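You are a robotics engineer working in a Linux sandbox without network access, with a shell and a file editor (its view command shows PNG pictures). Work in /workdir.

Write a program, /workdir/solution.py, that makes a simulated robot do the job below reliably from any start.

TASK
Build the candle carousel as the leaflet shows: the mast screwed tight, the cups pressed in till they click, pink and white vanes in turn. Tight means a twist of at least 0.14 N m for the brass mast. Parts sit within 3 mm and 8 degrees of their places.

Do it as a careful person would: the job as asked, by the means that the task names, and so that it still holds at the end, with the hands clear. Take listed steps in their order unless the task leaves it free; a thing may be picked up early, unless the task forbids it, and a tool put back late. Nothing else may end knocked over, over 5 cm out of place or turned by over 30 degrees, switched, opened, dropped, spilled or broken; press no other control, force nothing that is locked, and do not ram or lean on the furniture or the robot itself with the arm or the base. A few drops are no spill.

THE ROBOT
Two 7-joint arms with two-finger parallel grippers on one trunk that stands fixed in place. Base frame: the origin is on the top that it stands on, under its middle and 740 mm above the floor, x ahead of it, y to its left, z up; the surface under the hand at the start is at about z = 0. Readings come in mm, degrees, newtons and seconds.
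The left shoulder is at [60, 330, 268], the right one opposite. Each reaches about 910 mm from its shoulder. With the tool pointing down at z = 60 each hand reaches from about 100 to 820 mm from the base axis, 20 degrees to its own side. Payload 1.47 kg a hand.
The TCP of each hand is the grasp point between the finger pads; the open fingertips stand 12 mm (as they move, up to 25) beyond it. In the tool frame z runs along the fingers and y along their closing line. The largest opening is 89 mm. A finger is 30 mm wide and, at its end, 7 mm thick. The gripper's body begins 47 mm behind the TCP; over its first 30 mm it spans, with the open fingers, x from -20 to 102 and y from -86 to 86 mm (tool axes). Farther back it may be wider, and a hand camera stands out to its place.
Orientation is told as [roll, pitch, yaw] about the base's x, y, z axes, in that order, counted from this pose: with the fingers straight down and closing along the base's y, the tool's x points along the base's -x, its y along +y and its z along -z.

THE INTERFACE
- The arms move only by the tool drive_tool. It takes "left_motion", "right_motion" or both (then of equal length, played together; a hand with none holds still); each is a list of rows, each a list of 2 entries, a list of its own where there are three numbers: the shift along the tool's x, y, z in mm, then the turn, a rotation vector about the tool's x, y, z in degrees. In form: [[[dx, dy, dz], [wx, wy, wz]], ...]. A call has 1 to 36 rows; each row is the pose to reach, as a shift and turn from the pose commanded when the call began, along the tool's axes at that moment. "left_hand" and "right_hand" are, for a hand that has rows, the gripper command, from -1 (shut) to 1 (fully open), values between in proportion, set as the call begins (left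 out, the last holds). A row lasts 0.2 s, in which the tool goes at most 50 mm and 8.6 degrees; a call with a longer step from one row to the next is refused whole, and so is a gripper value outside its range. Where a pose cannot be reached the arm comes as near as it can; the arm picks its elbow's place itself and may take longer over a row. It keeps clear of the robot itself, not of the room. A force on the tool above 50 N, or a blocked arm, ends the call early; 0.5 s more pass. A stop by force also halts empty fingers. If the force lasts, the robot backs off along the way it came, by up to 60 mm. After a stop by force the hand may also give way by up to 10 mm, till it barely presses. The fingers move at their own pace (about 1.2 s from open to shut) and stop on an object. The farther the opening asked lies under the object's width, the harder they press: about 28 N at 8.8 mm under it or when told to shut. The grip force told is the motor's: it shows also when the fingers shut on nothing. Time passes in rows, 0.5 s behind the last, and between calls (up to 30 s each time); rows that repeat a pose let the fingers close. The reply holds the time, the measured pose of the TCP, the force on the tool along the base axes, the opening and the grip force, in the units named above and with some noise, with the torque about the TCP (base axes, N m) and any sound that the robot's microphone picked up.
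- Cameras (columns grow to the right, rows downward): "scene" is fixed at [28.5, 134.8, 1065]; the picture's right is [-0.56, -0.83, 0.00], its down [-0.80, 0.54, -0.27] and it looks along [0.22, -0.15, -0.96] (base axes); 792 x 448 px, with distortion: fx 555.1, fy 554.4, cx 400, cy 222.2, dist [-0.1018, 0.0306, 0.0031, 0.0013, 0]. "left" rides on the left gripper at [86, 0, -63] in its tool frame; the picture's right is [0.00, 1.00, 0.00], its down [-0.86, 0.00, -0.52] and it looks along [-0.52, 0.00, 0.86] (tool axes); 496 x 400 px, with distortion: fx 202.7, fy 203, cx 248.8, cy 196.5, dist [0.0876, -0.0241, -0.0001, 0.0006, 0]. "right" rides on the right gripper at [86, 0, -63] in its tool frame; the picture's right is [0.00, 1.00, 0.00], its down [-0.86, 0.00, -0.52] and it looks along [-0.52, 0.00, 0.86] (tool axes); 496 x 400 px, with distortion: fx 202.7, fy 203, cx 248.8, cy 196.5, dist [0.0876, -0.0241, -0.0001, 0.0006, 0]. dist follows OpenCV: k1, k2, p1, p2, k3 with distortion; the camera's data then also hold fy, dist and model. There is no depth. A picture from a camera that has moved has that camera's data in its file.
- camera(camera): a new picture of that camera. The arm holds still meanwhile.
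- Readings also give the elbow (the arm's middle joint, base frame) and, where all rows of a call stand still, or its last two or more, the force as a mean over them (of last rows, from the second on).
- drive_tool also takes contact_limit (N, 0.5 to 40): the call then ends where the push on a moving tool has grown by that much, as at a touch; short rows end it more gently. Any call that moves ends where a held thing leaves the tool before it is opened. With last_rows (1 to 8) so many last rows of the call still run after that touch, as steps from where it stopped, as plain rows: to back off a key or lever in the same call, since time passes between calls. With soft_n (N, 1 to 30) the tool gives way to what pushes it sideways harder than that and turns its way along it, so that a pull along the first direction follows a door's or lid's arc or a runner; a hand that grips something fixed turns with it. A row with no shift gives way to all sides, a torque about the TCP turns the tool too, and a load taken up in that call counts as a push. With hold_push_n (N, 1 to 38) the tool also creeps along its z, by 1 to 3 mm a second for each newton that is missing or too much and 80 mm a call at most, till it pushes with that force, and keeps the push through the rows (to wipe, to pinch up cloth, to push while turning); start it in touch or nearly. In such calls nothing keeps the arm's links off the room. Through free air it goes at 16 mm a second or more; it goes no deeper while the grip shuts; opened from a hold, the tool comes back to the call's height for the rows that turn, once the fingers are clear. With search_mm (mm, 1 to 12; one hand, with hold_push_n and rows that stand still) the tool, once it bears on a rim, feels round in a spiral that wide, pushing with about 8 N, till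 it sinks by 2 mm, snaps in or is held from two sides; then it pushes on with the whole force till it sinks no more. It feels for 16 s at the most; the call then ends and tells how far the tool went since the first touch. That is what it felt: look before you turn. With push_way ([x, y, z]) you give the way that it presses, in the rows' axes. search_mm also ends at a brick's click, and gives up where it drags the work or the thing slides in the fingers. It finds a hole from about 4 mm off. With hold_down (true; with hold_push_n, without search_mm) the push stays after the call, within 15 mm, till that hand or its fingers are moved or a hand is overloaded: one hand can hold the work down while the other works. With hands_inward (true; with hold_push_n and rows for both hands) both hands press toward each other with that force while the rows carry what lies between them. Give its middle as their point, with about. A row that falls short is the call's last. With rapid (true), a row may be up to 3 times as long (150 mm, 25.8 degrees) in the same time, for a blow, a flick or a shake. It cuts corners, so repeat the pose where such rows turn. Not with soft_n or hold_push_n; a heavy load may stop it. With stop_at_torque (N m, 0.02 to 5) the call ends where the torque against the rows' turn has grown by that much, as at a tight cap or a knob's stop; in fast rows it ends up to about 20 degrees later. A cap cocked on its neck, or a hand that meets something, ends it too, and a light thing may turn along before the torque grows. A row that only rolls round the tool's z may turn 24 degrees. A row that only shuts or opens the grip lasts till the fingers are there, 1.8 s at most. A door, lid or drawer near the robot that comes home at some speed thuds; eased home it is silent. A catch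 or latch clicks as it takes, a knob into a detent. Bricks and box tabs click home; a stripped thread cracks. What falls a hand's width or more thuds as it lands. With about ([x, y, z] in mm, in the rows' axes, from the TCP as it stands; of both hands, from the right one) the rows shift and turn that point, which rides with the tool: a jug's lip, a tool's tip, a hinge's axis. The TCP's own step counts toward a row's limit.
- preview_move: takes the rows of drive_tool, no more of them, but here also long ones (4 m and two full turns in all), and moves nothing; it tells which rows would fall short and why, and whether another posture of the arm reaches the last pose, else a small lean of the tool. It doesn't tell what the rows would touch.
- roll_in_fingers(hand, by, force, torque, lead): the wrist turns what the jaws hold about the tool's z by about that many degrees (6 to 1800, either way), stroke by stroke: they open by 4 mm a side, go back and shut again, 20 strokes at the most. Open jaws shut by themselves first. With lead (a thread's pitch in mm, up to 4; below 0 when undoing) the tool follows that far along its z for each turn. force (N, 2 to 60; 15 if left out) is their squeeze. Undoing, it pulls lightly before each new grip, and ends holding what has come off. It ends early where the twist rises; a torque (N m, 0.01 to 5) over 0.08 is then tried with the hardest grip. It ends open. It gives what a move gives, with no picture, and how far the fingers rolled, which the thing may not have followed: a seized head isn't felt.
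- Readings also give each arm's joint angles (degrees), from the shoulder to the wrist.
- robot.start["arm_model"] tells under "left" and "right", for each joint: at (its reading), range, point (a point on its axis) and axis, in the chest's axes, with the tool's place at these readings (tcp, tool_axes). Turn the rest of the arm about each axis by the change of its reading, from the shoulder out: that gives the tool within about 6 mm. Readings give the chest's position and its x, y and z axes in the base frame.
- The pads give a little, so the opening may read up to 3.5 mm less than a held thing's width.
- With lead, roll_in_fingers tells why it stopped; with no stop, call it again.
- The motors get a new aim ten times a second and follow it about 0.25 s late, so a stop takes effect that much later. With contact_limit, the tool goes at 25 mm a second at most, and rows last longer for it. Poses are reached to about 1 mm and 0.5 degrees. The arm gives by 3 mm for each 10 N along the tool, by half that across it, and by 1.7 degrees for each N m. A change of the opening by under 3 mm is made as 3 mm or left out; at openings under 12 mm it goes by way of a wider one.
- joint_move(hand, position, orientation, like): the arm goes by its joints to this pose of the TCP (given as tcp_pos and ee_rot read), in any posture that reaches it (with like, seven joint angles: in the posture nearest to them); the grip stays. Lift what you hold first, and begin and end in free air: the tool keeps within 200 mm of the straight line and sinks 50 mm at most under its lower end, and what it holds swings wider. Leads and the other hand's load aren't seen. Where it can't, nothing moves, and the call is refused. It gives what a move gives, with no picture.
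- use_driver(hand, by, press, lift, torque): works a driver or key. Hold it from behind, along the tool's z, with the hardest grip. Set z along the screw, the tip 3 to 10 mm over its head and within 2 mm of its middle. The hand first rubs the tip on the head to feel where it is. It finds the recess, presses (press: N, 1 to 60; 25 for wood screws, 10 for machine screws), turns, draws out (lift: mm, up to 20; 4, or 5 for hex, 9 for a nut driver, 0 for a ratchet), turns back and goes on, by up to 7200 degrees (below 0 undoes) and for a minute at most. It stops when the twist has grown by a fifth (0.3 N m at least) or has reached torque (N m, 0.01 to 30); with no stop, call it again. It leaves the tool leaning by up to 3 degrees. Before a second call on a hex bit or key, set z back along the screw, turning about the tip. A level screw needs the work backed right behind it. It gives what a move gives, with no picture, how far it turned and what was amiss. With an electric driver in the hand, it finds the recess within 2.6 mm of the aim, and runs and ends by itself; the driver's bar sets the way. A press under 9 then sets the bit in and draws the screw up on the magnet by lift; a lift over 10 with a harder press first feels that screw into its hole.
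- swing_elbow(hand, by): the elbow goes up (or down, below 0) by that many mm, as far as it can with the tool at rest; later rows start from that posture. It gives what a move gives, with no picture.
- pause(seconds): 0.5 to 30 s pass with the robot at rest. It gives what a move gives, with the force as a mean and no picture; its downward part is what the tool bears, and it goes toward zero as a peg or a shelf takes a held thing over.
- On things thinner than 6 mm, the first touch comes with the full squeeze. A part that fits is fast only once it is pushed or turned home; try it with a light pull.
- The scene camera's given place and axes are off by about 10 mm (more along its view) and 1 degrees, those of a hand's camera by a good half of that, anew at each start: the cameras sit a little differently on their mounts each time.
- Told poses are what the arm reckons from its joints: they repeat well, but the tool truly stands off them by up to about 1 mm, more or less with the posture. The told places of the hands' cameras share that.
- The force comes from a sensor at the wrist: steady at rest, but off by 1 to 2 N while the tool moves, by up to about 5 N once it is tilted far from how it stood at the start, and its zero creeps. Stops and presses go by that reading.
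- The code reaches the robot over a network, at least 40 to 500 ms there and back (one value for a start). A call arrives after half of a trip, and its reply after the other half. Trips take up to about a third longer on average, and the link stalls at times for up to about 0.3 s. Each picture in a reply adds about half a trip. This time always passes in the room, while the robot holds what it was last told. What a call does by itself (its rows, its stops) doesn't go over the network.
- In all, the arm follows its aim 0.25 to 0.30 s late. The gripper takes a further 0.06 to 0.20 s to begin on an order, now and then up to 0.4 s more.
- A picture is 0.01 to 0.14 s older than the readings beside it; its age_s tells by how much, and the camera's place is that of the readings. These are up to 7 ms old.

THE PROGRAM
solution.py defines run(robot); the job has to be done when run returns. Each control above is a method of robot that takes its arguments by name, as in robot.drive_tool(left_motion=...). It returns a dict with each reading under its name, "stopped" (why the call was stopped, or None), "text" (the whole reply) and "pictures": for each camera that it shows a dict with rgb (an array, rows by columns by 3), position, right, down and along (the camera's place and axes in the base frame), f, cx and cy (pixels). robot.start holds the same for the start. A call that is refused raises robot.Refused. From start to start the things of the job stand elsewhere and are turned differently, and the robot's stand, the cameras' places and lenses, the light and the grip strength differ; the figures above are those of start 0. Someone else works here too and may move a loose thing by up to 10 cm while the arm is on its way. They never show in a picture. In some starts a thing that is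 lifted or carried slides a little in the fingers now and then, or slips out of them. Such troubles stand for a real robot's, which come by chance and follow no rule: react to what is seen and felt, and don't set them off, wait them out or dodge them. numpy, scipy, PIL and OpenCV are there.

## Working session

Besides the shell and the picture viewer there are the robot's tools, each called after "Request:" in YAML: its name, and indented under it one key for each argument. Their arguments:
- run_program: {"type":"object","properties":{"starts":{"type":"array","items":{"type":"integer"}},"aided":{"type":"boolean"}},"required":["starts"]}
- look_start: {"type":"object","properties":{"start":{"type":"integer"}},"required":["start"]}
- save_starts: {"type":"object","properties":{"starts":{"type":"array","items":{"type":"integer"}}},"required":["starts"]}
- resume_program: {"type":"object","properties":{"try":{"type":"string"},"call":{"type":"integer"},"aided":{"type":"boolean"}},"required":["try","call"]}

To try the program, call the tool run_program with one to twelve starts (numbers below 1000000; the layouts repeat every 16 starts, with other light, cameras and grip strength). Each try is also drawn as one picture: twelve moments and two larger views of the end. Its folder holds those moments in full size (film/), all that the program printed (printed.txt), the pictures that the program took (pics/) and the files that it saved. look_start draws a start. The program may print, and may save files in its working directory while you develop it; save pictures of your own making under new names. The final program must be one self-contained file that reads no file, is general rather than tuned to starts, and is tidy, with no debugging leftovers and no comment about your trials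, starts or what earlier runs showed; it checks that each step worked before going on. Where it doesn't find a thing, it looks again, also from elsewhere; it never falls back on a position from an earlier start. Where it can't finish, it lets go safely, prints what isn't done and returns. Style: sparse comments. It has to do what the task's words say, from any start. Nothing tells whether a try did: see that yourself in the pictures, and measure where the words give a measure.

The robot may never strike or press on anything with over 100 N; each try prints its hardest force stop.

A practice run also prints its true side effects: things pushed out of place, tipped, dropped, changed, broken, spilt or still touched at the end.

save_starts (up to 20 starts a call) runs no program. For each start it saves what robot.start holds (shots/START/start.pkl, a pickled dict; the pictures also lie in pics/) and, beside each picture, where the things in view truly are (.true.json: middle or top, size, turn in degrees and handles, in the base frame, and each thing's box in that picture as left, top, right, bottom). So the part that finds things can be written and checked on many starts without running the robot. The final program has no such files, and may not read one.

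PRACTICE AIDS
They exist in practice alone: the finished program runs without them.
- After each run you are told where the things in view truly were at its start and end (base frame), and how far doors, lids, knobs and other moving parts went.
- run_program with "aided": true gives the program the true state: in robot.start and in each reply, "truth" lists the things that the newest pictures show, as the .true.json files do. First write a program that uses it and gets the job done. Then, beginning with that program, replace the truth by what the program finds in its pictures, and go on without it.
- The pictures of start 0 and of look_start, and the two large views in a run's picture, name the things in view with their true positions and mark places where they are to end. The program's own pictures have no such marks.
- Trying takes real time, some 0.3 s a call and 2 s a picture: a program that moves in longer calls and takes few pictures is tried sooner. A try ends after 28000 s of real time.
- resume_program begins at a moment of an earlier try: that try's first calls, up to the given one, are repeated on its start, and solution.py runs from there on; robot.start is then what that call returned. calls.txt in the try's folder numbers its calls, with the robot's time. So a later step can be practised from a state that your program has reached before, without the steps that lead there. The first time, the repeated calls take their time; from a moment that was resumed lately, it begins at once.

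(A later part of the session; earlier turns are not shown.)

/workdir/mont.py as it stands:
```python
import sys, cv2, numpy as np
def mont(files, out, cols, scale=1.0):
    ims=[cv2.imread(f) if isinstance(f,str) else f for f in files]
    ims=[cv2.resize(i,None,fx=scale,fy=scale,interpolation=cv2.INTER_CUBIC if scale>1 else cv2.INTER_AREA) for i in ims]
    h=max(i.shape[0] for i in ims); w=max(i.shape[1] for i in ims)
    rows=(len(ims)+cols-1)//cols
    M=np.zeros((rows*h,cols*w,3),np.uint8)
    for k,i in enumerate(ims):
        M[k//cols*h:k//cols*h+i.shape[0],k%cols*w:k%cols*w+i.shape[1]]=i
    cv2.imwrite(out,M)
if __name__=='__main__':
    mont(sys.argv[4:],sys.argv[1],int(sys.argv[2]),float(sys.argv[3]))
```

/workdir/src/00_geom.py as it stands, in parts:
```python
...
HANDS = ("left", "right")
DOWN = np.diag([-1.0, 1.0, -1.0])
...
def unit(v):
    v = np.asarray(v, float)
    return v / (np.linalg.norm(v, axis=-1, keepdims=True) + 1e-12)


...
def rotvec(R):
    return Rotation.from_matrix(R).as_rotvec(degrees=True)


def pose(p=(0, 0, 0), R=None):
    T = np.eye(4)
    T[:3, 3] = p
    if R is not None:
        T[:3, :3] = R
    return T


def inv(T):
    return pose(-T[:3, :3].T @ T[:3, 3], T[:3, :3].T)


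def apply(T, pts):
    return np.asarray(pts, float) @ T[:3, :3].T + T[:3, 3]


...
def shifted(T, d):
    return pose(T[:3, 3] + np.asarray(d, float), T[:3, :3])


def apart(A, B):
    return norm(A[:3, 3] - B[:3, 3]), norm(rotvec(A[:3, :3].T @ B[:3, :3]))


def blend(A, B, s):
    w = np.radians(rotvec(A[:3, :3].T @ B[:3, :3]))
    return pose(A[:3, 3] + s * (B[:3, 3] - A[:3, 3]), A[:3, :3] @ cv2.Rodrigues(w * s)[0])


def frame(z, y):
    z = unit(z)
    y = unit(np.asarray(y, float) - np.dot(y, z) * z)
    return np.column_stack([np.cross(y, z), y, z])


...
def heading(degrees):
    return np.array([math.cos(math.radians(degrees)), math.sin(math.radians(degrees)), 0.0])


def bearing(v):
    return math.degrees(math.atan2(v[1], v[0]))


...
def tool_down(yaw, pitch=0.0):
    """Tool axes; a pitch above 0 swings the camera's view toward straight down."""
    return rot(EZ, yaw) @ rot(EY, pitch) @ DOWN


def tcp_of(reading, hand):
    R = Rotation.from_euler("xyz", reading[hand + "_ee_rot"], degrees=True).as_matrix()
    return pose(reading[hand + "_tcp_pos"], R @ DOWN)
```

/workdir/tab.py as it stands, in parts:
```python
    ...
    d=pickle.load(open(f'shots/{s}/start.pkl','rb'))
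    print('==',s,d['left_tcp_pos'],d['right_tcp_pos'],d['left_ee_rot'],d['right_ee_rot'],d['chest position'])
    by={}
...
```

```bash
cd /workdir && cat > src/10_kin.py <<'E'


# ---------------------------------------------------------------- arm kinematics

class Chain:
    """Kinematics of one arm; every method works on a batch of postures."""

    def __init__(self, start, hand):
        model = start["arm_model"][hand]
        chest = pose(start["chest position"], np.array(start["chest axes"]).T)
        self.zero = np.array(model["at"], float)
        self.low, self.high = np.array(model["range"], float).T
        self.points = apply(chest, model["point"])
        self.axes = unit(np.array(model["axis"]) @ chest[:3, :3].T)
        self.tool = tcp_of(start, hand)
        self.shoulder = self.points[0]
        self.skew = np.array([np.cross(np.eye(3), a) for a in self.axes])

    def forward(self, q):
        """Tool poses, and the joints' places and axes."""
        turn = np.radians(np.atleast_2d(q) - self.zero)
        n = len(turn)
        R, t = np.tile(np.eye(3), (n, 1, 1)), np.zeros((n, 3))
        places, axes = np.empty((n, 7, 3)), np.empty((n, 7, 3))
        for i, (K, p) in enumerate(zip(self.skew, self.points)):
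            places[:, i], axes[:, i] = R @ p + t, R @ self.axes[i]
            a = turn[:, i, None, None]
            R = R @ (np.eye(3) + np.sin(a) * K + (1 - np.cos(a)) * (K @ K))
            t = places[:, i] - R @ p
        T = np.tile(np.eye(4), (n, 1, 1))
        T[:, :3, :3], T[:, :3, 3] = R @ self.tool[:3, :3], R @ self.tool[:3, 3] + t
        return T, places, axes

    def margin(self, q):
        return np.minimum(q - self.low, self.high - q).min(-1)

    def refine(self, goals, q, steps=40, relax=1.0):
        """Damped least squares; the spare joint eases toward an upright elbow, off the limits."""
        q = np.array(q, float)
        upright = np.array([0, 0, 1.0, 0, 0.1, 0, 0])
        for step in range(steps + 1):
            T, places, axes = self.forward(q)
            spin = Rotation.from_matrix(goals[:, :3, :3] @ T[:, :3, :3].transpose(0, 2, 1))
            error = np.hstack([(goals[:, :3, 3] - T[:, :3, 3]) / 300, spin.as_rotvec()])
            if step == steps:
                return q, np.abs(error).max(1) < 0.003
            J = np.concatenate([np.cross(axes, T[:, None, :3, 3] - places) / 300, axes], 2)
            pinv = J @ np.linalg.inv(J.transpose(0, 2, 1) @ J + 1e-3 * np.eye(6))
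            move = (pinv @ error[..., None])[..., 0]
            if step < steps - 6:
                edge = np.maximum(self.low + 35 - q, 0) - np.maximum(q - self.high + 35, 0)
                wish = relax * np.radians(1.5 * edge - 0.3 * upright * q)
                move += wish - (pinv @ (J.transpose(0, 2, 1) @ wish[..., None]))[..., 0]
            move *= np.minimum(1, 0.5 / (np.abs(move).max(1, keepdims=True) + 1e-9))
            q = np.clip(q + np.degrees(move), self.low + 1, self.high - 1)

    def seeds(self, goal):
        wrist = goal[:3, 3] - 200 * goal[:3, 2]
        swing = np.clip(bearing(wrist - self.shoulder) * np.sign(self.axes[0][2]), -150, 150)
        bends = [(0, 70)] if goal[2, 2] < -0.9 else [(0, 70), (80, 60), (-80, 60), (0, -30), (150, 40), (-150, 40)]
        return [[swing, -10, 0, 115, a, b, c] for a, b in bends for c in (-115, 0, 115)]

    def postures(self, goals):
        """For each goal, the postures that reach it, the easiest first."""
        seeds = [self.seeds(g) for g in goals]
        owner = np.repeat(np.arange(len(goals)), [len(s) for s in seeds])
        q, ok = self.refine(np.array(goals)[owner], np.concatenate(seeds))
        cost = self.strain(q)
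        found = [[] for _ in goals]
        for i in np.argsort(cost):
            if ok[i] and all(np.abs(q[i] - other).max() > 20 for other in found[owner[i]]):
                found[owner[i]].append(q[i])
        return found

    def strain(self, q):
        q = np.atleast_2d(q)
        near = np.maximum(30 - np.minimum(q - self.low, self.high - q), 0) * [1, 1, 1, 0.4, 1, 1, 1]
        straight = np.maximum(50 - q[:, 3], 0) + 0.5 * np.maximum(15 - np.abs(q[:, 5]), 0)
        return (near ** 2).sum(1) / 100 + straight ** 2 / 100 + (q[:, 2] / 45) ** 2 + (q[:, 4] / 100) ** 2

    def follow(self, q, path):
        """Postures along a list of poses, or None where the arm cannot stay on it."""
        out = []
        for T in path:
            nxt, ok = self.refine(T[None], [q], steps=8, relax=0.1)
            if not ok[0] or np.abs(nxt[0] - q).max() > 35:
                return None
            q = nxt[0]
            out.append(q)
        return np.array(out)
E
cat > dev.py <<'E'


# ---------------------------------------------------------------- DEV
import pickle, time
class Spy:
    def __init__(self, robot):
        self.robot, self.start, self.Refused, self.log = robot, robot.start, robot.Refused, []
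        self.f = open('trace.txt', 'w')
    def note(self, *a):
        print(*a, file=self.f, flush=True)
    def __getattr__(self, name):
        fn = getattr(self.robot, name)
        def call(**kw):
            short = {k: (v if not k.endswith('motion') else (len(v), np.round(v[-1], 1).tolist())) for k, v in kw.items()}
            try:
                r = fn(**kw)
            except self.Refused as e:
                self.note('#', len(self.log), name, short, 'REFUSED', e); raise
            self.log.append((name, kw, r))
            hs = [h for h in HANDS if h + '_motion' in kw or kw.get('hand') == h] or (HANDS if name == 'pause' else [])
            extra = [l for l in r.get('text', '').split('\n') if not l.startswith(('left_', 'right_', 'chest', 'time_s', 'left joints', 'right joints', 'taken'))]
            self.note('#', len(self.log), name, short, 't', r.get('time_s'), *[(r[h + '_tcp_pos'], r[h + '_ee_rot'], 'F', r[h + '_wrist_force'], 'M', r[h + '_torque'], 'gap', r[h + '_finger_gap'], r[h + '_grasp_force'], 'q', [round(a) for a in r[h + '_joint angles']]) for h in hs if h + '_tcp_pos' in r], extra)
            return r
        return call
    def save(self):
        pickle.dump({'start': self.start, 'log': self.log}, open('log.pkl', 'wb'))
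E
cat > exp_common.py <<'E'

class Mini:
    def __init__(s, robot):
        s.r = Spy(robot); s.now = robot.start; s.ch = {h: Chain(robot.start, h) for h in HANDS}; s.truth = robot.start.get('truth')
    def T(s, h): return tcp_of(s.now, h)
    def q(s, h): return np.array(s.now[h + '_joint angles'])
    def line(s, h, G, grip=None, v=30, w=6, hold=1, **kw):
        A = s.T(h); d, a = apart(A, G); n = int(max(d / v, a / w)) + 1
        rows = []
        for k in list(range(1, n + 1)) + [n] * hold:
            D = inv(A) @ blend(A, G, k / n); rows.append([D[:3, 3].tolist(), rotvec(D[:3, :3]).tolist()])
        if grip is not None: kw[h + '_hand'] = grip / 44.4 - 1
        s.now = s.r.drive_tool(**{h + '_motion': rows}, **kw); return s.now
    def by(s, h, d, **kw): return s.line(h, shifted(s.T(h), d), **kw)
    def grip(s, h, g, n=2):
        s.now = s.r.drive_tool(**{h + '_motion': [[[0, 0, 0], [0, 0, 0]]] * n, h + '_hand': g / 44.4 - 1}); return s.now
    def jump(s, h, G):
        qs = s.ch[h].postures([G])[0]
        if not qs: s.r.note('no ik', G); return False
        q0 = s.q(h)
        q = min(qs, key=lambda q: s.ch[h].strain(q)[0] + np.abs(q - q0).max() / 200)
        e = Rotation.from_matrix(G[:3, :3] @ DOWN).as_euler('xyz', degrees=True)
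        try: s.now = s.r.joint_move(hand=h, position=G[:3, 3].tolist(), orientation=e.tolist(), like=np.round(q, 1).tolist())
        except s.r.Refused: return False
        return True
    def shot(s, h):
        r = s.r.camera(camera=h); s.truth = r.get('truth'); return r['pictures'][h]
MOUNT = pose([86.3, 0, -63.4], np.column_stack([[0, 1, 0], unit([-0.8556, 0, -0.5176]), unit([-0.5176, 0, 0.8556])]))
def look_from(target, direction, dist, side):
    """tool pose whose camera looks along direction at target; side = picture's right"""
    z = unit(direction); x = unit(np.array(side, float) - np.dot(side, z) * z)
    return pose(np.array(target) - dist * z, np.column_stack([x, np.cross(z, x), z])) @ inv(MOUNT)
E
cat > exp.py <<'E'
def run(robot):
    m = Mini(robot)
    try:
        m.line('left', pose([330, 400, 330], tool_down(0)))
        m.jump('right', pose([429, -150, 250], tool_down(-90)))
        # hub views and vane views in place
        for tgt, yaws in (([485, -201, 8], (0, -60, 60)), ([317, -192, 24], (-90, 180)), ([146, -131, 8], (180, 130, 90)), ([429, -81, 31], (0, 50, 90, -30))):
            for yaw in yaws:
                G = pose(np.array(tgt) + [0, 0, 55] + 25 * heading(yaw), tool_down(yaw, 0))
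                if m.jump('right', shifted(G, [0, 0, 130])):
                    m.line('right', G); m.shot('right'); m.by('right', [0, 0, 130])
        # small steps
        for d in ([.5, 0, 0], [.5, 0, 0], [-.5, 0, 0], [0, .3, 0], [0, -.3, 0], [0, 0, .3], [2, 0, 0], [-2, 0, 0], [0, 0, 0]):
            m.by('right', d)
        m.r.pause(seconds=1)
        for g in (60, 40, 30, 20, 12, 6, 0, 89):
            m.grip('right', g); m.shot('right')
    finally:
        m.r.save()
E
cat > mk.sh <<'E'
#!/bin/bash
cd /workdir; cat src/00_geom.py src/10_kin.py dev.py exp_common.py exp.py > solution.py
E
chmod +x mk.sh; ./mk.sh; python3 - <<'E'
exec(open('solution.py').read())
st=pickle.load(open('shots/0/start.pkl','rb'))
for h in HANDS:
    c=Chain(st,h); t=time.time()
    r=c.postures([pose([400,0,100],tool_down(y)) for y in range(0,360,45)]+[pose([400,0,300],frame([0,1 if h=='right' else -1,0],[0,0,1]))])
    print(time.time()-t)
    for x in r: print([q.round().astype(int).tolist() for q in x][:3])
p=st['pictures']['right']; print((inv(tcp_of(st,'right'))@pose(p['position'],np.column_stack([p['right'],p['down'],p['along']]))).round(4))
E
```

```text
0.02171778678894043
[[44, 11, 0, 126, 0, 43, -136]]
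[[44, 11, 0, 126, 0, 43, -91]]
[[44, 11, 0, 126, 0, 43, -46]]
[[44, 11, 0, 126, 0, 43, -1]]
[[44, 11, 0, 126, 0, 43, 44]]
[[44, 11, 0, 126, 0, 43, 89]]
[[44, 11, 0, 126, 0, 43, 134]]
[[-11, 20, 58, 125, -24, 46, -163], [94, 18, -51, 125, 20, 45, 165]]
[[17, -6, -1, 145, 102, 80, -50], [-15, 28, 29, 132, -84, -74, 111], [111, -74, -77, 149, 54, 12, -35]]
0.019212722778320312
[[44, 11, 0, 126, 0, 43, -136]]
[[-12, 20, 58, 125, -24, 46, -163], [94, 18, -51, 125, 19, 45, 165]]
[[44, 11, 0, 126, 0, 43, 134]]
[[44, 11, 0, 126, 0, 43, 89]]
[[44, 11, 0, 126, 0, 43, 44]]
[[44, 11, 0, 126, 0, 43, -1]]
[[44, 11, 0, 126, 0, 43, -46]]
[[44, 11, 0, 126, 0, 43, -91]]
[[17, -6, -1, 145, 102, 80, 130], [-15, 28, 29, 132, -84, -74, -69], [113, -95, -91, 151, -35, 7, -148]]
[[ 1.800e-03 -8.555e-01 -5.179e-01  8.610e+01]
 [ 1.000e+00  2.100e-03  0.000e+00 -4.000e-01]
 [ 1.100e-03 -5.179e-01  8.555e-01 -6.340e+01]
 [ 0.000e+00  0.000e+00  0.000e+00  1.000e+00]]
```

Request:
run_program:
  starts: [0]
  aided: true

```text
start 0: the program crashed; ended at 129 s after 75 calls; force stops 0; side effects: none; picture: runs/005_start0/film.png
truly, at the start (base frame, mm): carousel base middle [322.0, 78.0, 17.0], turned -104.0 degrees; toadstool deck middle [377.0, 364.0, 28.0], turned -92.0 degrees; red chime candle middle [276.0, 389.0, 39.0], turned -92.0 degrees; red chime candle middle [274.0, 349.0, 39.0], turned -92.0 degrees; red chime candle middle [273.0, 309.0, 39.0], turned -92.0 degrees; red chime candle middle [272.0, 269.0, 39.0], turned -92.0 degrees; rotor hub middle [229.0, -141.0, 46.0], turned -90.0 degrees; pink vane middle [429.0, -81.0, 31.0], turned -90.0 degrees; white vane middle [146.0, -131.0, 8.0], turned 101.0 degrees; pink vane middle [180.0, -35.0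, 17.0], turned -72.0 degrees; white vane middle [263.0, -276.0, 15.0], turned -69.0 degrees; pink vane middle [317.0, -192.0, 24.0], turned 138.0 degrees; white vane middle [485.0, -201.0, 8.0], turned -138.0 degrees; brass mast middle [380.0, 276.0, 92.0], turned -92.0 degrees; brass candle cup middle [100.0, 198.0, 13.0], turned -85.0 degrees; brass candle cup middle [142.0, 436.0, 13.0], turned 97.0 degrees
truly, at the end (base frame, mm): carousel base middle [322.0, 78.0, 17.0], turned -104.0 degrees; toadstool deck middle [377.0, 364.0, 28.0], turned -92.0 degrees; red chime candle middle [276.0, 389.0, 39.0], turned -92.0 degrees; red chime candle middle [274.0, 349.0, 39.0], turned -92.0 degrees; red chime candle middle [273.0, 309.0, 39.0], turned -92.0 degrees; red chime candle middle [272.0, 269.0, 39.0], turned -92.0 degrees; rotor hub middle [230.0, -141.0, 46.0], turned -90.0 degrees; pink vane middle [429.0, -81.0, 31.0], turned -90.0 degrees; white vane middle [146.0, -131.0, 8.0], turned 101.0 degrees; pink vane middle [180.0, -35.0, 17.0], turned -72.0 degrees; white vane middle [263.0, -276.0, 15.0], turned -69.0 degrees; pink vane middle [317.0, -192.0, 24.0], turned 138.0 degrees; white vane middle [485.0, -201.0, 8.0], turned -138.0 degrees; brass mast middle [380.0, 276.0, 92.0], turned -92.0 degrees; brass candle cup middle [100.0, 198.0, 13.0], turned -85.0 degrees; brass candle cup middle [142.0, 436.0, 13.0], turned 97.0 degrees
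Traceback (most recent call last):
  File "solution.py", line 272, in run
    m.grip('right', g); m.shot('right')
    ~~~~~~^^^^^^^^^^^^
  File "solution.py", line 239, in grip
    s.now = s.r.drive_tool(**{h + '_motion': [[[0, 0, 0], [0, 0, 0]]] * n, h + '_hand': g / 44.4 - 1}); return s.now
            ~~~~~~~~~~~~~~^^^^^^^^^^^^^^^^^^^^^^^^^^^^^^^^^^^^^^^^^^^^^^^^^^^^^^^^^^^^^^^^^^^^^^^^^^^^
  File "solution.py", line 213, in call
    r = fn(**kw)
Refused: 1.0045045045045047 is not a number from -1 to 1
```

```bash
cd /workdir; R=$(ls -d runs/*start0 | tail -1); cut -c1-330 $R/trace.txt | grep -v camera | sed -n '2,8p;38,60p'; python3 - $R <<'E'
import cv2,glob,sys
from mont import mont
f=sorted(glob.glob(sys.argv[1]+'/pics/*.png'))[3:]
print(len(f))
mont([cv2.imread(x) for x in f[:15]],'v/a.png',5,.8)
E
```

```text
# 2 joint_move {'hand': 'right', 'position': [429.0, -150.0, 250.0], 'orientation': [0.0, 0.0, -89.99999999990997], 'like': [26.0, -12.1, 0.0, 126.1, -0.0, 66.0, -64.0]} t 4.4 ([428.8, -150.2, 249.6], [0.1, 0.0, -90.1], 'F', [-0.4, 0.3, 0.4], 'M', [-0.04, -0.07, 0.0], 'gap', 88.8, 0.1, 'q', [26, -12, 0, 126, 0, 66, -64]) []
# 3 joint_move {'hand': 'right', 'position': [510.0, -201.0, 193.0], 'orientation': [0.0, 0.0, 0.0], 'like': [12.6, 1.8, 3.3, 120.8, -0.1, 57.4, -163.9]} t 7.3 ([509.8, -200.9, 193.0], [0.0, 0.1, 0.1], 'F', [-0.2, 0.2, 0.1], 'M', [-0.04, -0.03, 0.0], 'gap', 88.8, 0.0, 'q', [25, 2, -9, 121, 0, 58, -164]) []
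# 4 drive_tool {'right_motion': (6, [[-0.4, -0.1, 130.0], [-0.0, -0.1, 0.1]])} t 9.3 ([510.0, -200.8, 62.6], [0.0, 0.1, 0.1], 'F', [-0.4, 0.3, 0.2], 'M', [-0.05, -0.06, 0.0], 'gap', 88.8, 0.0, 'q', [23, 15, -7, 128, 3, 37, -166]) []
# 6 drive_tool {'right_motion': (6, [[0.2, 0.0, -130.0], [0.0, 0.0, 0.0]])} t 11.7 ([510.0, -201.0, 193.0], [0.0, 0.0, 0.0], 'F', [-0.4, 0.6, 0.0], 'M', [-0.08, -0.05, 0.01], 'gap', 88.8, 0.1, 'q', [23, 2, -7, 121, 0, 57, -164]) []
# 7 joint_move {'hand': 'right', 'position': [497.5, -222.65063509461098, 193.0], 'orientation': [0.0, 0.0, -59.99999999993999], 'like': [13.8, -1.4, 0.0, 124.5, -0.0, 56.9, -106.2]} t 13.8 ([497.9, -222.6, 193.2], [0.1, 0.0, -60.2], 'F', [-0.5, 0.6, 0.3], 'M', [-0.09, -0.08, 0.01], 'gap', 88.8, 0.0, 'q', [21, -1, -7, 124, 0, 57
# 8 drive_tool {'right_motion': (6, [[0.2, -0.6, 130.2], [0.1, 0.0, -0.2]])} t 15.8 ([496.6, -222.7, 62.7], [0.0, 0.0, -60.0], 'F', [-0.2, 0.1, 0.2], 'M', [-0.02, -0.03, 0.0], 'gap', 88.8, 0.0, 'q', [20, 12, -6, 133, 2, 36, -108]) []
# 10 drive_tool {'right_motion': (6, [[0.0, 0.0, -130.0], [0.0, 0.0, 0.0]])} t 18.2 ([497.2, -222.5, 192.7], [0.1, 0.0, -60.0], 'F', [-0.2, 0.4, -0.1], 'M', [-0.06, -0.03, 0.0], 'gap', 88.8, 0.0, 'q', [20, -2, -6, 125, 0, 57, -106]) []
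# 50 drive_tool {'right_motion': (6, [[-0.5, -0.5, -130.0], [0.0, 0.0, 0.0]])} t 102.0 ([450.2, -94.4, 215.7], [-0.2, -0.3, -29.7], 'F', [-0.2, 0.2, -0.1], 'M', [-0.03, -0.04, 0.0], 'gap', 88.8, 0.0, 'q', [30, -2, 2, 121, 0, 61, -119]) []
# 51 drive_tool {'right_motion': (2, [[-0.4, 0.2, 0.0], [0.0, 0.0, 0.0]])} t 103.1 ([451.0, -95.0, 215.6], [-0.2, -0.2, -29.7], 'F', [-0.5, 0.1, 0.1], 'M', [-0.01, -0.07, 0.0], 'gap', 88.8, 0.1, 'q', [29, -2, 2, 121, 0, 61, -119]) []
# 52 drive_tool {'right_motion': (2, [[-0.4, 0.2, 0.0], [0.0, 0.0, 0.0]])} t 104.3 ([450.9, -95.0, 215.6], [-0.2, -0.2, -29.7], 'F', [-0.4, 0.2, 0.1], 'M', [-0.02, -0.06, 0.0], 'gap', 88.8, 0.0, 'q', [29, -2, 2, 121, 0, 61, -119]) []
# 53 drive_tool {'right_motion': (2, [[0.4, -0.2, -0.0], [0.0, 0.0, 0.0]])} t 105.5 ([450.9, -95.0, 215.6], [-0.2, -0.2, -29.7], 'F', [-0.1, 0.2, 0.2], 'M', [-0.04, -0.02, 0.0], 'gap', 88.8, 0.0, 'q', [29, -2, 2, 121, 0, 61, -119]) []
# 54 drive_tool {'right_motion': (2, [[0.1, 0.3, -0.0], [0.0, 0.0, 0.0]])} t 106.7 ([450.9, -95.0, 215.6], [-0.2, -0.2, -29.7], 'F', [-0.2, 0.3, 0.1], 'M', [-0.05, -0.04, -0.01], 'gap', 88.8, 0.0, 'q', [29, -2, 2, 121, 0, 61, -119]) []
# 55 drive_tool {'right_motion': (2, [[-0.1, -0.3, 0.0], [0.0, 0.0, 0.0]])} t 107.9 ([450.9, -95.0, 215.6], [-0.2, -0.2, -29.7], 'F', [-0.3, 0.2, 0.1], 'M', [-0.03, -0.05, 0.0], 'gap', 88.8, 0.1, 'q', [29, -2, 2, 121, 0, 61, -119]) []
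# 56 drive_tool {'right_motion': (2, [[-0.0, -0.0, -0.3], [0.0, 0.0, 0.0]])} t 109.1 ([450.9, -95.0, 215.6], [-0.2, -0.2, -29.7], 'F', [-0.3, 0.2, 0.1], 'M', [-0.03, -0.05, -0.01], 'gap', 88.8, 0.1, 'q', [29, -2, 2, 121, 0, 61, -119]) []
# 57 drive_tool {'right_motion': (2, [[-1.7, 1.0, 0.0], [0.0, 0.0, 0.0]])} t 110.2 ([452.5, -94.6, 215.8], [-0.2, -0.2, -29.7], 'F', [-0.3, -0.3, 0.2], 'M', [0.05, -0.05, 0.0], 'gap', 88.8, 0.2, 'q', [29, -1, 2, 121, 0, 61, -119]) []
# 58 drive_tool {'right_motion': (2, [[1.7, -1.0, -0.0], [0.0, 0.0, 0.0]])} t 111.4 ([451.3, -94.7, 215.7], [-0.2, -0.3, -29.7], 'F', [-0.3, 0.3, 0.1], 'M', [-0.04, -0.05, 0.0], 'gap', 88.8, 0.1, 'q', [29, -2, 2, 121, 0, 61, -119]) []
# 59 drive_tool {'right_motion': (2, [[0.0, 0.0, 0.0], [0.0, 0.0, 0.0]])} t 112.6 ([451.3, -94.7, 215.7], [-0.2, -0.2, -29.7], 'F', [-0.4, 0.1, 0.1], 'M', [-0.02, -0.07, 0.0], 'gap', 88.8, 0.3, 'q', [29, -2, 2, 121, 0, 61, -119]) []
# 60 pause {'seconds': 1} t 114.4 ([329.8, 399.6, 330.3], [0.0, 0.0, 0.0], 'F', [-0.5, 0.4, -0.2], 'M', [-0.05, -0.08, 0.0], 'gap', 88.8, 0.1, 'q', [38, -50, -32, 132, -24, 93, -166]) ([451.3, -94.7, 215.7], [-0.2, -0.2, -29.7], 'F', [-0.5, 0.3, 0.2], 'M', [-0.04, -0.07, 0.01], 'gap', 88.8, 0.1, 'q', [29, -2, 2, 121, 0, 61, -119
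# 61 drive_tool {'right_motion': (2, [[0, 0, 0], [0, 0, 0]]), 'right_hand': 0.3513513513513513} t 116.2 ([451.3, -94.7, 215.7], [-0.2, -0.3, -29.7], 'F', [-0.4, 0.5, 0.2], 'M', [-0.07, -0.06, 0.0], 'gap', 59.9, 0.1, 'q', [29, -2, 2, 121, 0, 61, -119]) []
# 63 drive_tool {'right_motion': (2, [[0, 0, 0], [0, 0, 0]]), 'right_hand': -0.09909909909909909} t 118.1 ([451.3, -94.7, 215.7], [-0.2, -0.3, -29.7], 'F', [-0.6, 0.4, 0.1], 'M', [-0.05, -0.09, 0.0], 'gap', 40.0, 0.1, 'q', [29, -2, 2, 121, 0, 61, -119]) []
# 65 drive_tool {'right_motion': (2, [[0, 0, 0], [0, 0, 0]]), 'right_hand': -0.32432432432432434} t 119.9 ([451.3, -94.7, 215.6], [-0.2, -0.3, -29.7], 'F', [-0.3, 0.3, 0.0], 'M', [-0.04, -0.06, 0.0], 'gap', 30.0, 0.0, 'q', [29, -2, 2, 121, 0, 61, -119]) []
# 67 drive_tool {'right_motion': (2, [[0, 0, 0], [0, 0, 0]]), 'right_hand': -0.5495495495495495} t 121.9 ([451.3, -94.7, 215.6], [-0.2, -0.3, -29.7], 'F', [-0.5, 0.2, 0.1], 'M', [-0.04, -0.07, 0.0], 'gap', 19.9, 0.1, 'q', [29, -2, 2, 121, 0, 61, -119]) []
# 69 drive_tool {'right_motion': (2, [[0, 0, 0], [0, 0, 0]]), 'right_hand': -0.7297297297297297} t 123.9 ([451.3, -94.7, 215.6], [-0.2, -0.3, -29.7], 'F', [-0.3, 0.3, 0.1], 'M', [-0.05, -0.04, -0.01], 'gap', 12.0, 0.2, 'q', [29, -2, 2, 121, 0, 61, -119]) []
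# 71 drive_tool {'right_motion': (2, [[0, 0, 0], [0, 0, 0]]), 'right_hand': -0.8648648648648649} t 126.0 ([451.2, -94.8, 216.6], [-0.2, -0.3, -29.7], 'F', [-0.4, 0.4, 0.2], 'M', [-0.07, -0.07, 0.0], 'gap', 5.9, 0.1, 'q', [29, -2, 2, 121, 0, 61, -119]) []
# 73 drive_tool {'right_motion': (2, [[0, 0, 0], [0, 0, 0]]), 'right_hand': -1.0} t 127.8 ([451.3, -94.8, 216.6], [-0.2, -0.3, -29.7], 'F', [-0.6, 0.0, 0.2], 'M', [0.0, -0.08, 0.0], 'gap', 0.0, 22.5, 'q', [29, -2, 2, 121, 0, 61, -119]) []
# 74 drive_tool {'right_motion': (2, [[0, 0, 0], [0, 0, 0]]), 'right_hand': 1.0045045045045047} REFUSED 1.0045045045045047 is not a number from -1 to 1
19
```

View /workdir/v/a.png

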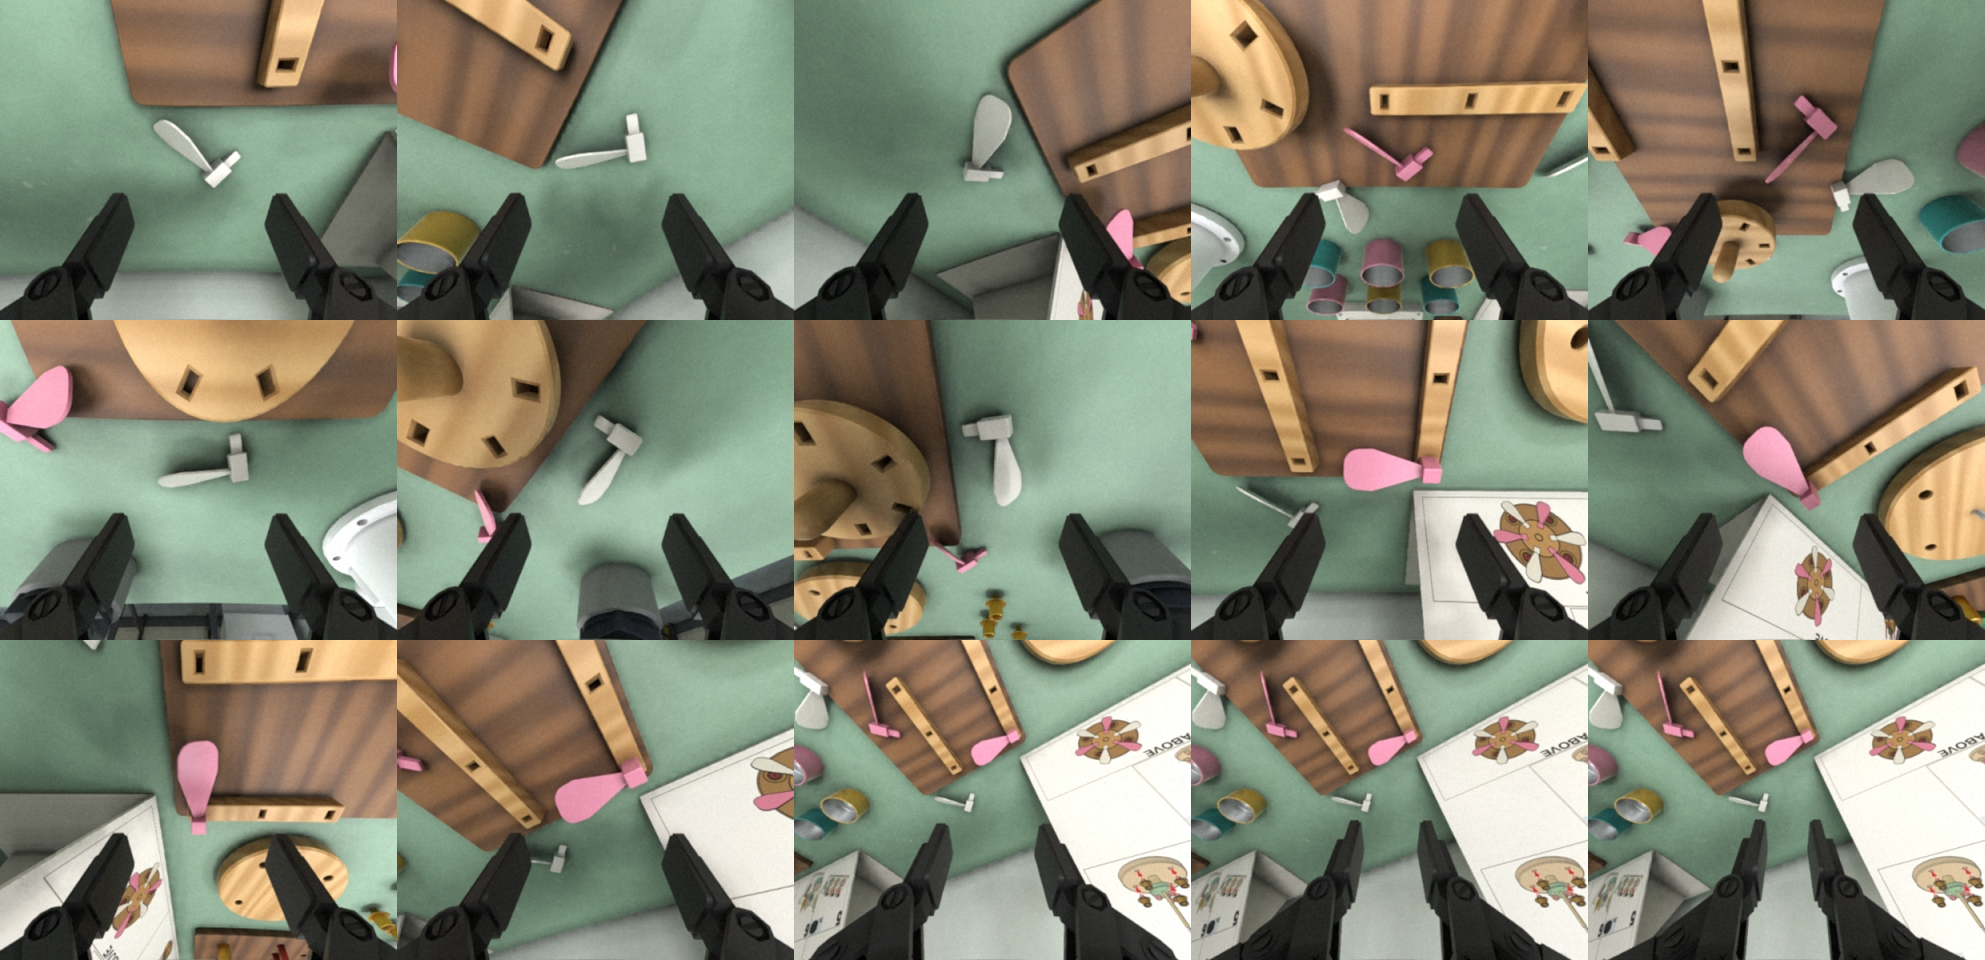

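```bash
cd /workdir; sed -i 's|grip / 44.4 - 1|min(1, grip / 44.4 - 1)|; s|g / 44.4 - 1|min(1, g / 44.4 - 1)|' exp_common.py; cat > exp.py <<'E'
def run(robot):
    m = Mini(robot)
    def show(h, o, below, yaws, dist=150, zc=300):
        sg = 1 if h == 'right' else -1
        C = np.array([380, 0, zc])
        m.jump(h, pose(C + [0, -sg * 60, below + 30], tool_down(-sg * 90)))
        m.line(h, pose(C + [0, 0, below], tool_down(-sg * 90))); m.shot(h)
        G = look_from(C, [0, -sg, -0.0], dist, [sg, 0, 0])
        m.r.note(G.round(2))
        m.jump(o, shifted(G, [0, sg * 120, 0])); m.line(o, G)
        for y in yaws:
            m.line(h, pose(C + [0, 0, below], tool_down(-sg * y))); m.shot(o)
        m.line(o, shifted(G, [0, sg * 120, 0]))
        m.jump(o, pose([350, sg * 380, 350], tool_down(sg * 90)))
    def fetch(h, p, yaw, op, below, yaws, dist=150):
        G = pose(p, tool_down(yaw))
        m.jump(h, pose([p[0], p[1], 300], tool_down(yaw))); m.line(h, shifted(G, [0, 0, 50]), grip=op); m.shot(h)
        m.line(h, G, v=10); m.grip(h, 0); m.line(h, pose([p[0], p[1], 300], tool_down(yaw)))
        show(h, 'left' if h == 'right' else 'right', below, yaws, dist)
        m.jump(h, pose([p[0], p[1], 300], tool_down(yaw))); m.line(h, shifted(G, [0, 0, 30]))
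        m.line(h, G, contact_limit=5); m.grip(h, op); m.line(h, pose([p[0], p[1], 320], tool_down(yaw)))
        m.jump(h, pose([350, 380 if h == 'left' else -380, 350], tool_down(90 if h == 'left' else -90)))
    try:
        m.line('left', pose([330, 400, 350], tool_down(0)))
        fetch('right', [429, -47, 55], -90, 30, 25, (90, 135, 180, 225))
        fetch('right', [229, -141, 88], -90, 40, 45, (90,))
        fetch('left', [100, 198, 42], 0, 40, 25, (90,))
        fetch('left', [274, 349, 65], 90, 30, 35, (90,))
        fetch('left', [377, 364, 34], 0, 75, 10, (90, 130))
        fetch('left', [380, 276, 150], 0, 30, 90, (90,), 170)
    finally:
        m.r.save()
E
./mk.sh
cat > show.py <<'E'
import cv2,glob,sys
from mont import mont
R=sys.argv[1]; a,b=int(sys.argv[2]),int(sys.argv[3]); cols=int(sys.argv[4]) if len(sys.argv)>4 else 4; sc=float(sys.argv[5]) if len(sys.argv)>5 else 1
f=sorted(glob.glob(R+'/pics/*.png'))[3:]
print(len(f))
ims=[]
for k,x in list(enumerate(f))[a:b]:
    i=cv2.imread(x); cv2.putText(i,'%d %s'%(k,x.split('/')[-1][:-4]),(3,15),0,.5,(0,255,255),1); ims.append(i)
mont(ims,'v/a.png',cols,sc)
E
```

```text
(no output)
```

Request:
run_program:
  starts: [0]
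  aided: true

```text
start 0: the program ran to its end; ended at 282 s after 135 calls; force stops 1, the hardest at 50 N; side effects: none; picture: runs/006_start0/film.png
truly, at the start (base frame, mm): carousel base middle [322.0, 78.0, 17.0], turned -104.0 degrees; toadstool deck middle [377.0, 364.0, 28.0], turned -92.0 degrees; red chime candle middle [276.0, 389.0, 39.0], turned -92.0 degrees; red chime candle middle [274.0, 349.0, 39.0], turned -92.0 degrees; red chime candle middle [273.0, 309.0, 39.0], turned -92.0 degrees; red chime candle middle [272.0, 269.0, 39.0], turned -92.0 degrees; rotor hub middle [229.0, -141.0, 46.0], turned -90.0 degrees; pink vane middle [429.0, -81.0, 31.0], turned -90.0 degrees; white vane middle [146.0, -131.0, 8.0], turned 101.0 degrees; pink vane middle [180.0, -35.0, 17.0], turned -72.0 degrees; white vane middle [263.0, -276.0, 15.0], turned -69.0 degrees; pink vane middle [317.0, -192.0, 24.0], turned 138.0 degrees; white vane middle [485.0, -201.0, 8.0], turned -138.0 degrees; brass mast middle [380.0, 276.0, 92.0], turned -92.0 degrees; brass candle cup middle [100.0, 198.0, 13.0], turned -85.0 degrees; brass candle cup middle [142.0, 436.0, 13.0], turned 97.0 degrees
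truly, at the end (base frame, mm): carousel base middle [322.0, 78.0, 17.0], turned -104.0 degrees; toadstool deck middle [377.0, 364.0, 28.0], turned -92.0 degrees; red chime candle middle [275.0, 389.0, 39.0], turned -92.0 degrees; red chime candle middle [274.0, 349.0, 39.0], turned -92.0 degrees; red chime candle middle [273.0, 309.0, 39.0], turned -92.0 degrees; red chime candle middle [272.0, 269.0, 39.0], turned -92.0 degrees; rotor hub middle [228.0, -142.0, 46.0], turned -90.0 degrees; pink vane middle [429.0, -85.0, 25.0], turned -94.0 degrees; white vane middle [146.0, -131.0, 8.0], turned 101.0 degrees; pink vane middle [179.0, -36.0, 17.0], turned -74.0 degrees; white vane middle [263.0, -276.0, 15.0], turned -67.0 degrees; pink vane middle [316.0, -193.0, 24.0], turned 138.0 degrees; white vane middle [485.0, -201.0, 8.0], turned -138.0 degrees; brass mast middle [381.0, 276.0, 92.0], turned -92.0 degrees; brass candle cup middle [100.0, 198.0, 13.0], turned -85.0 degrees; brass candle cup middle [142.0, 436.0, 13.0], turned 97.0 degrees
```

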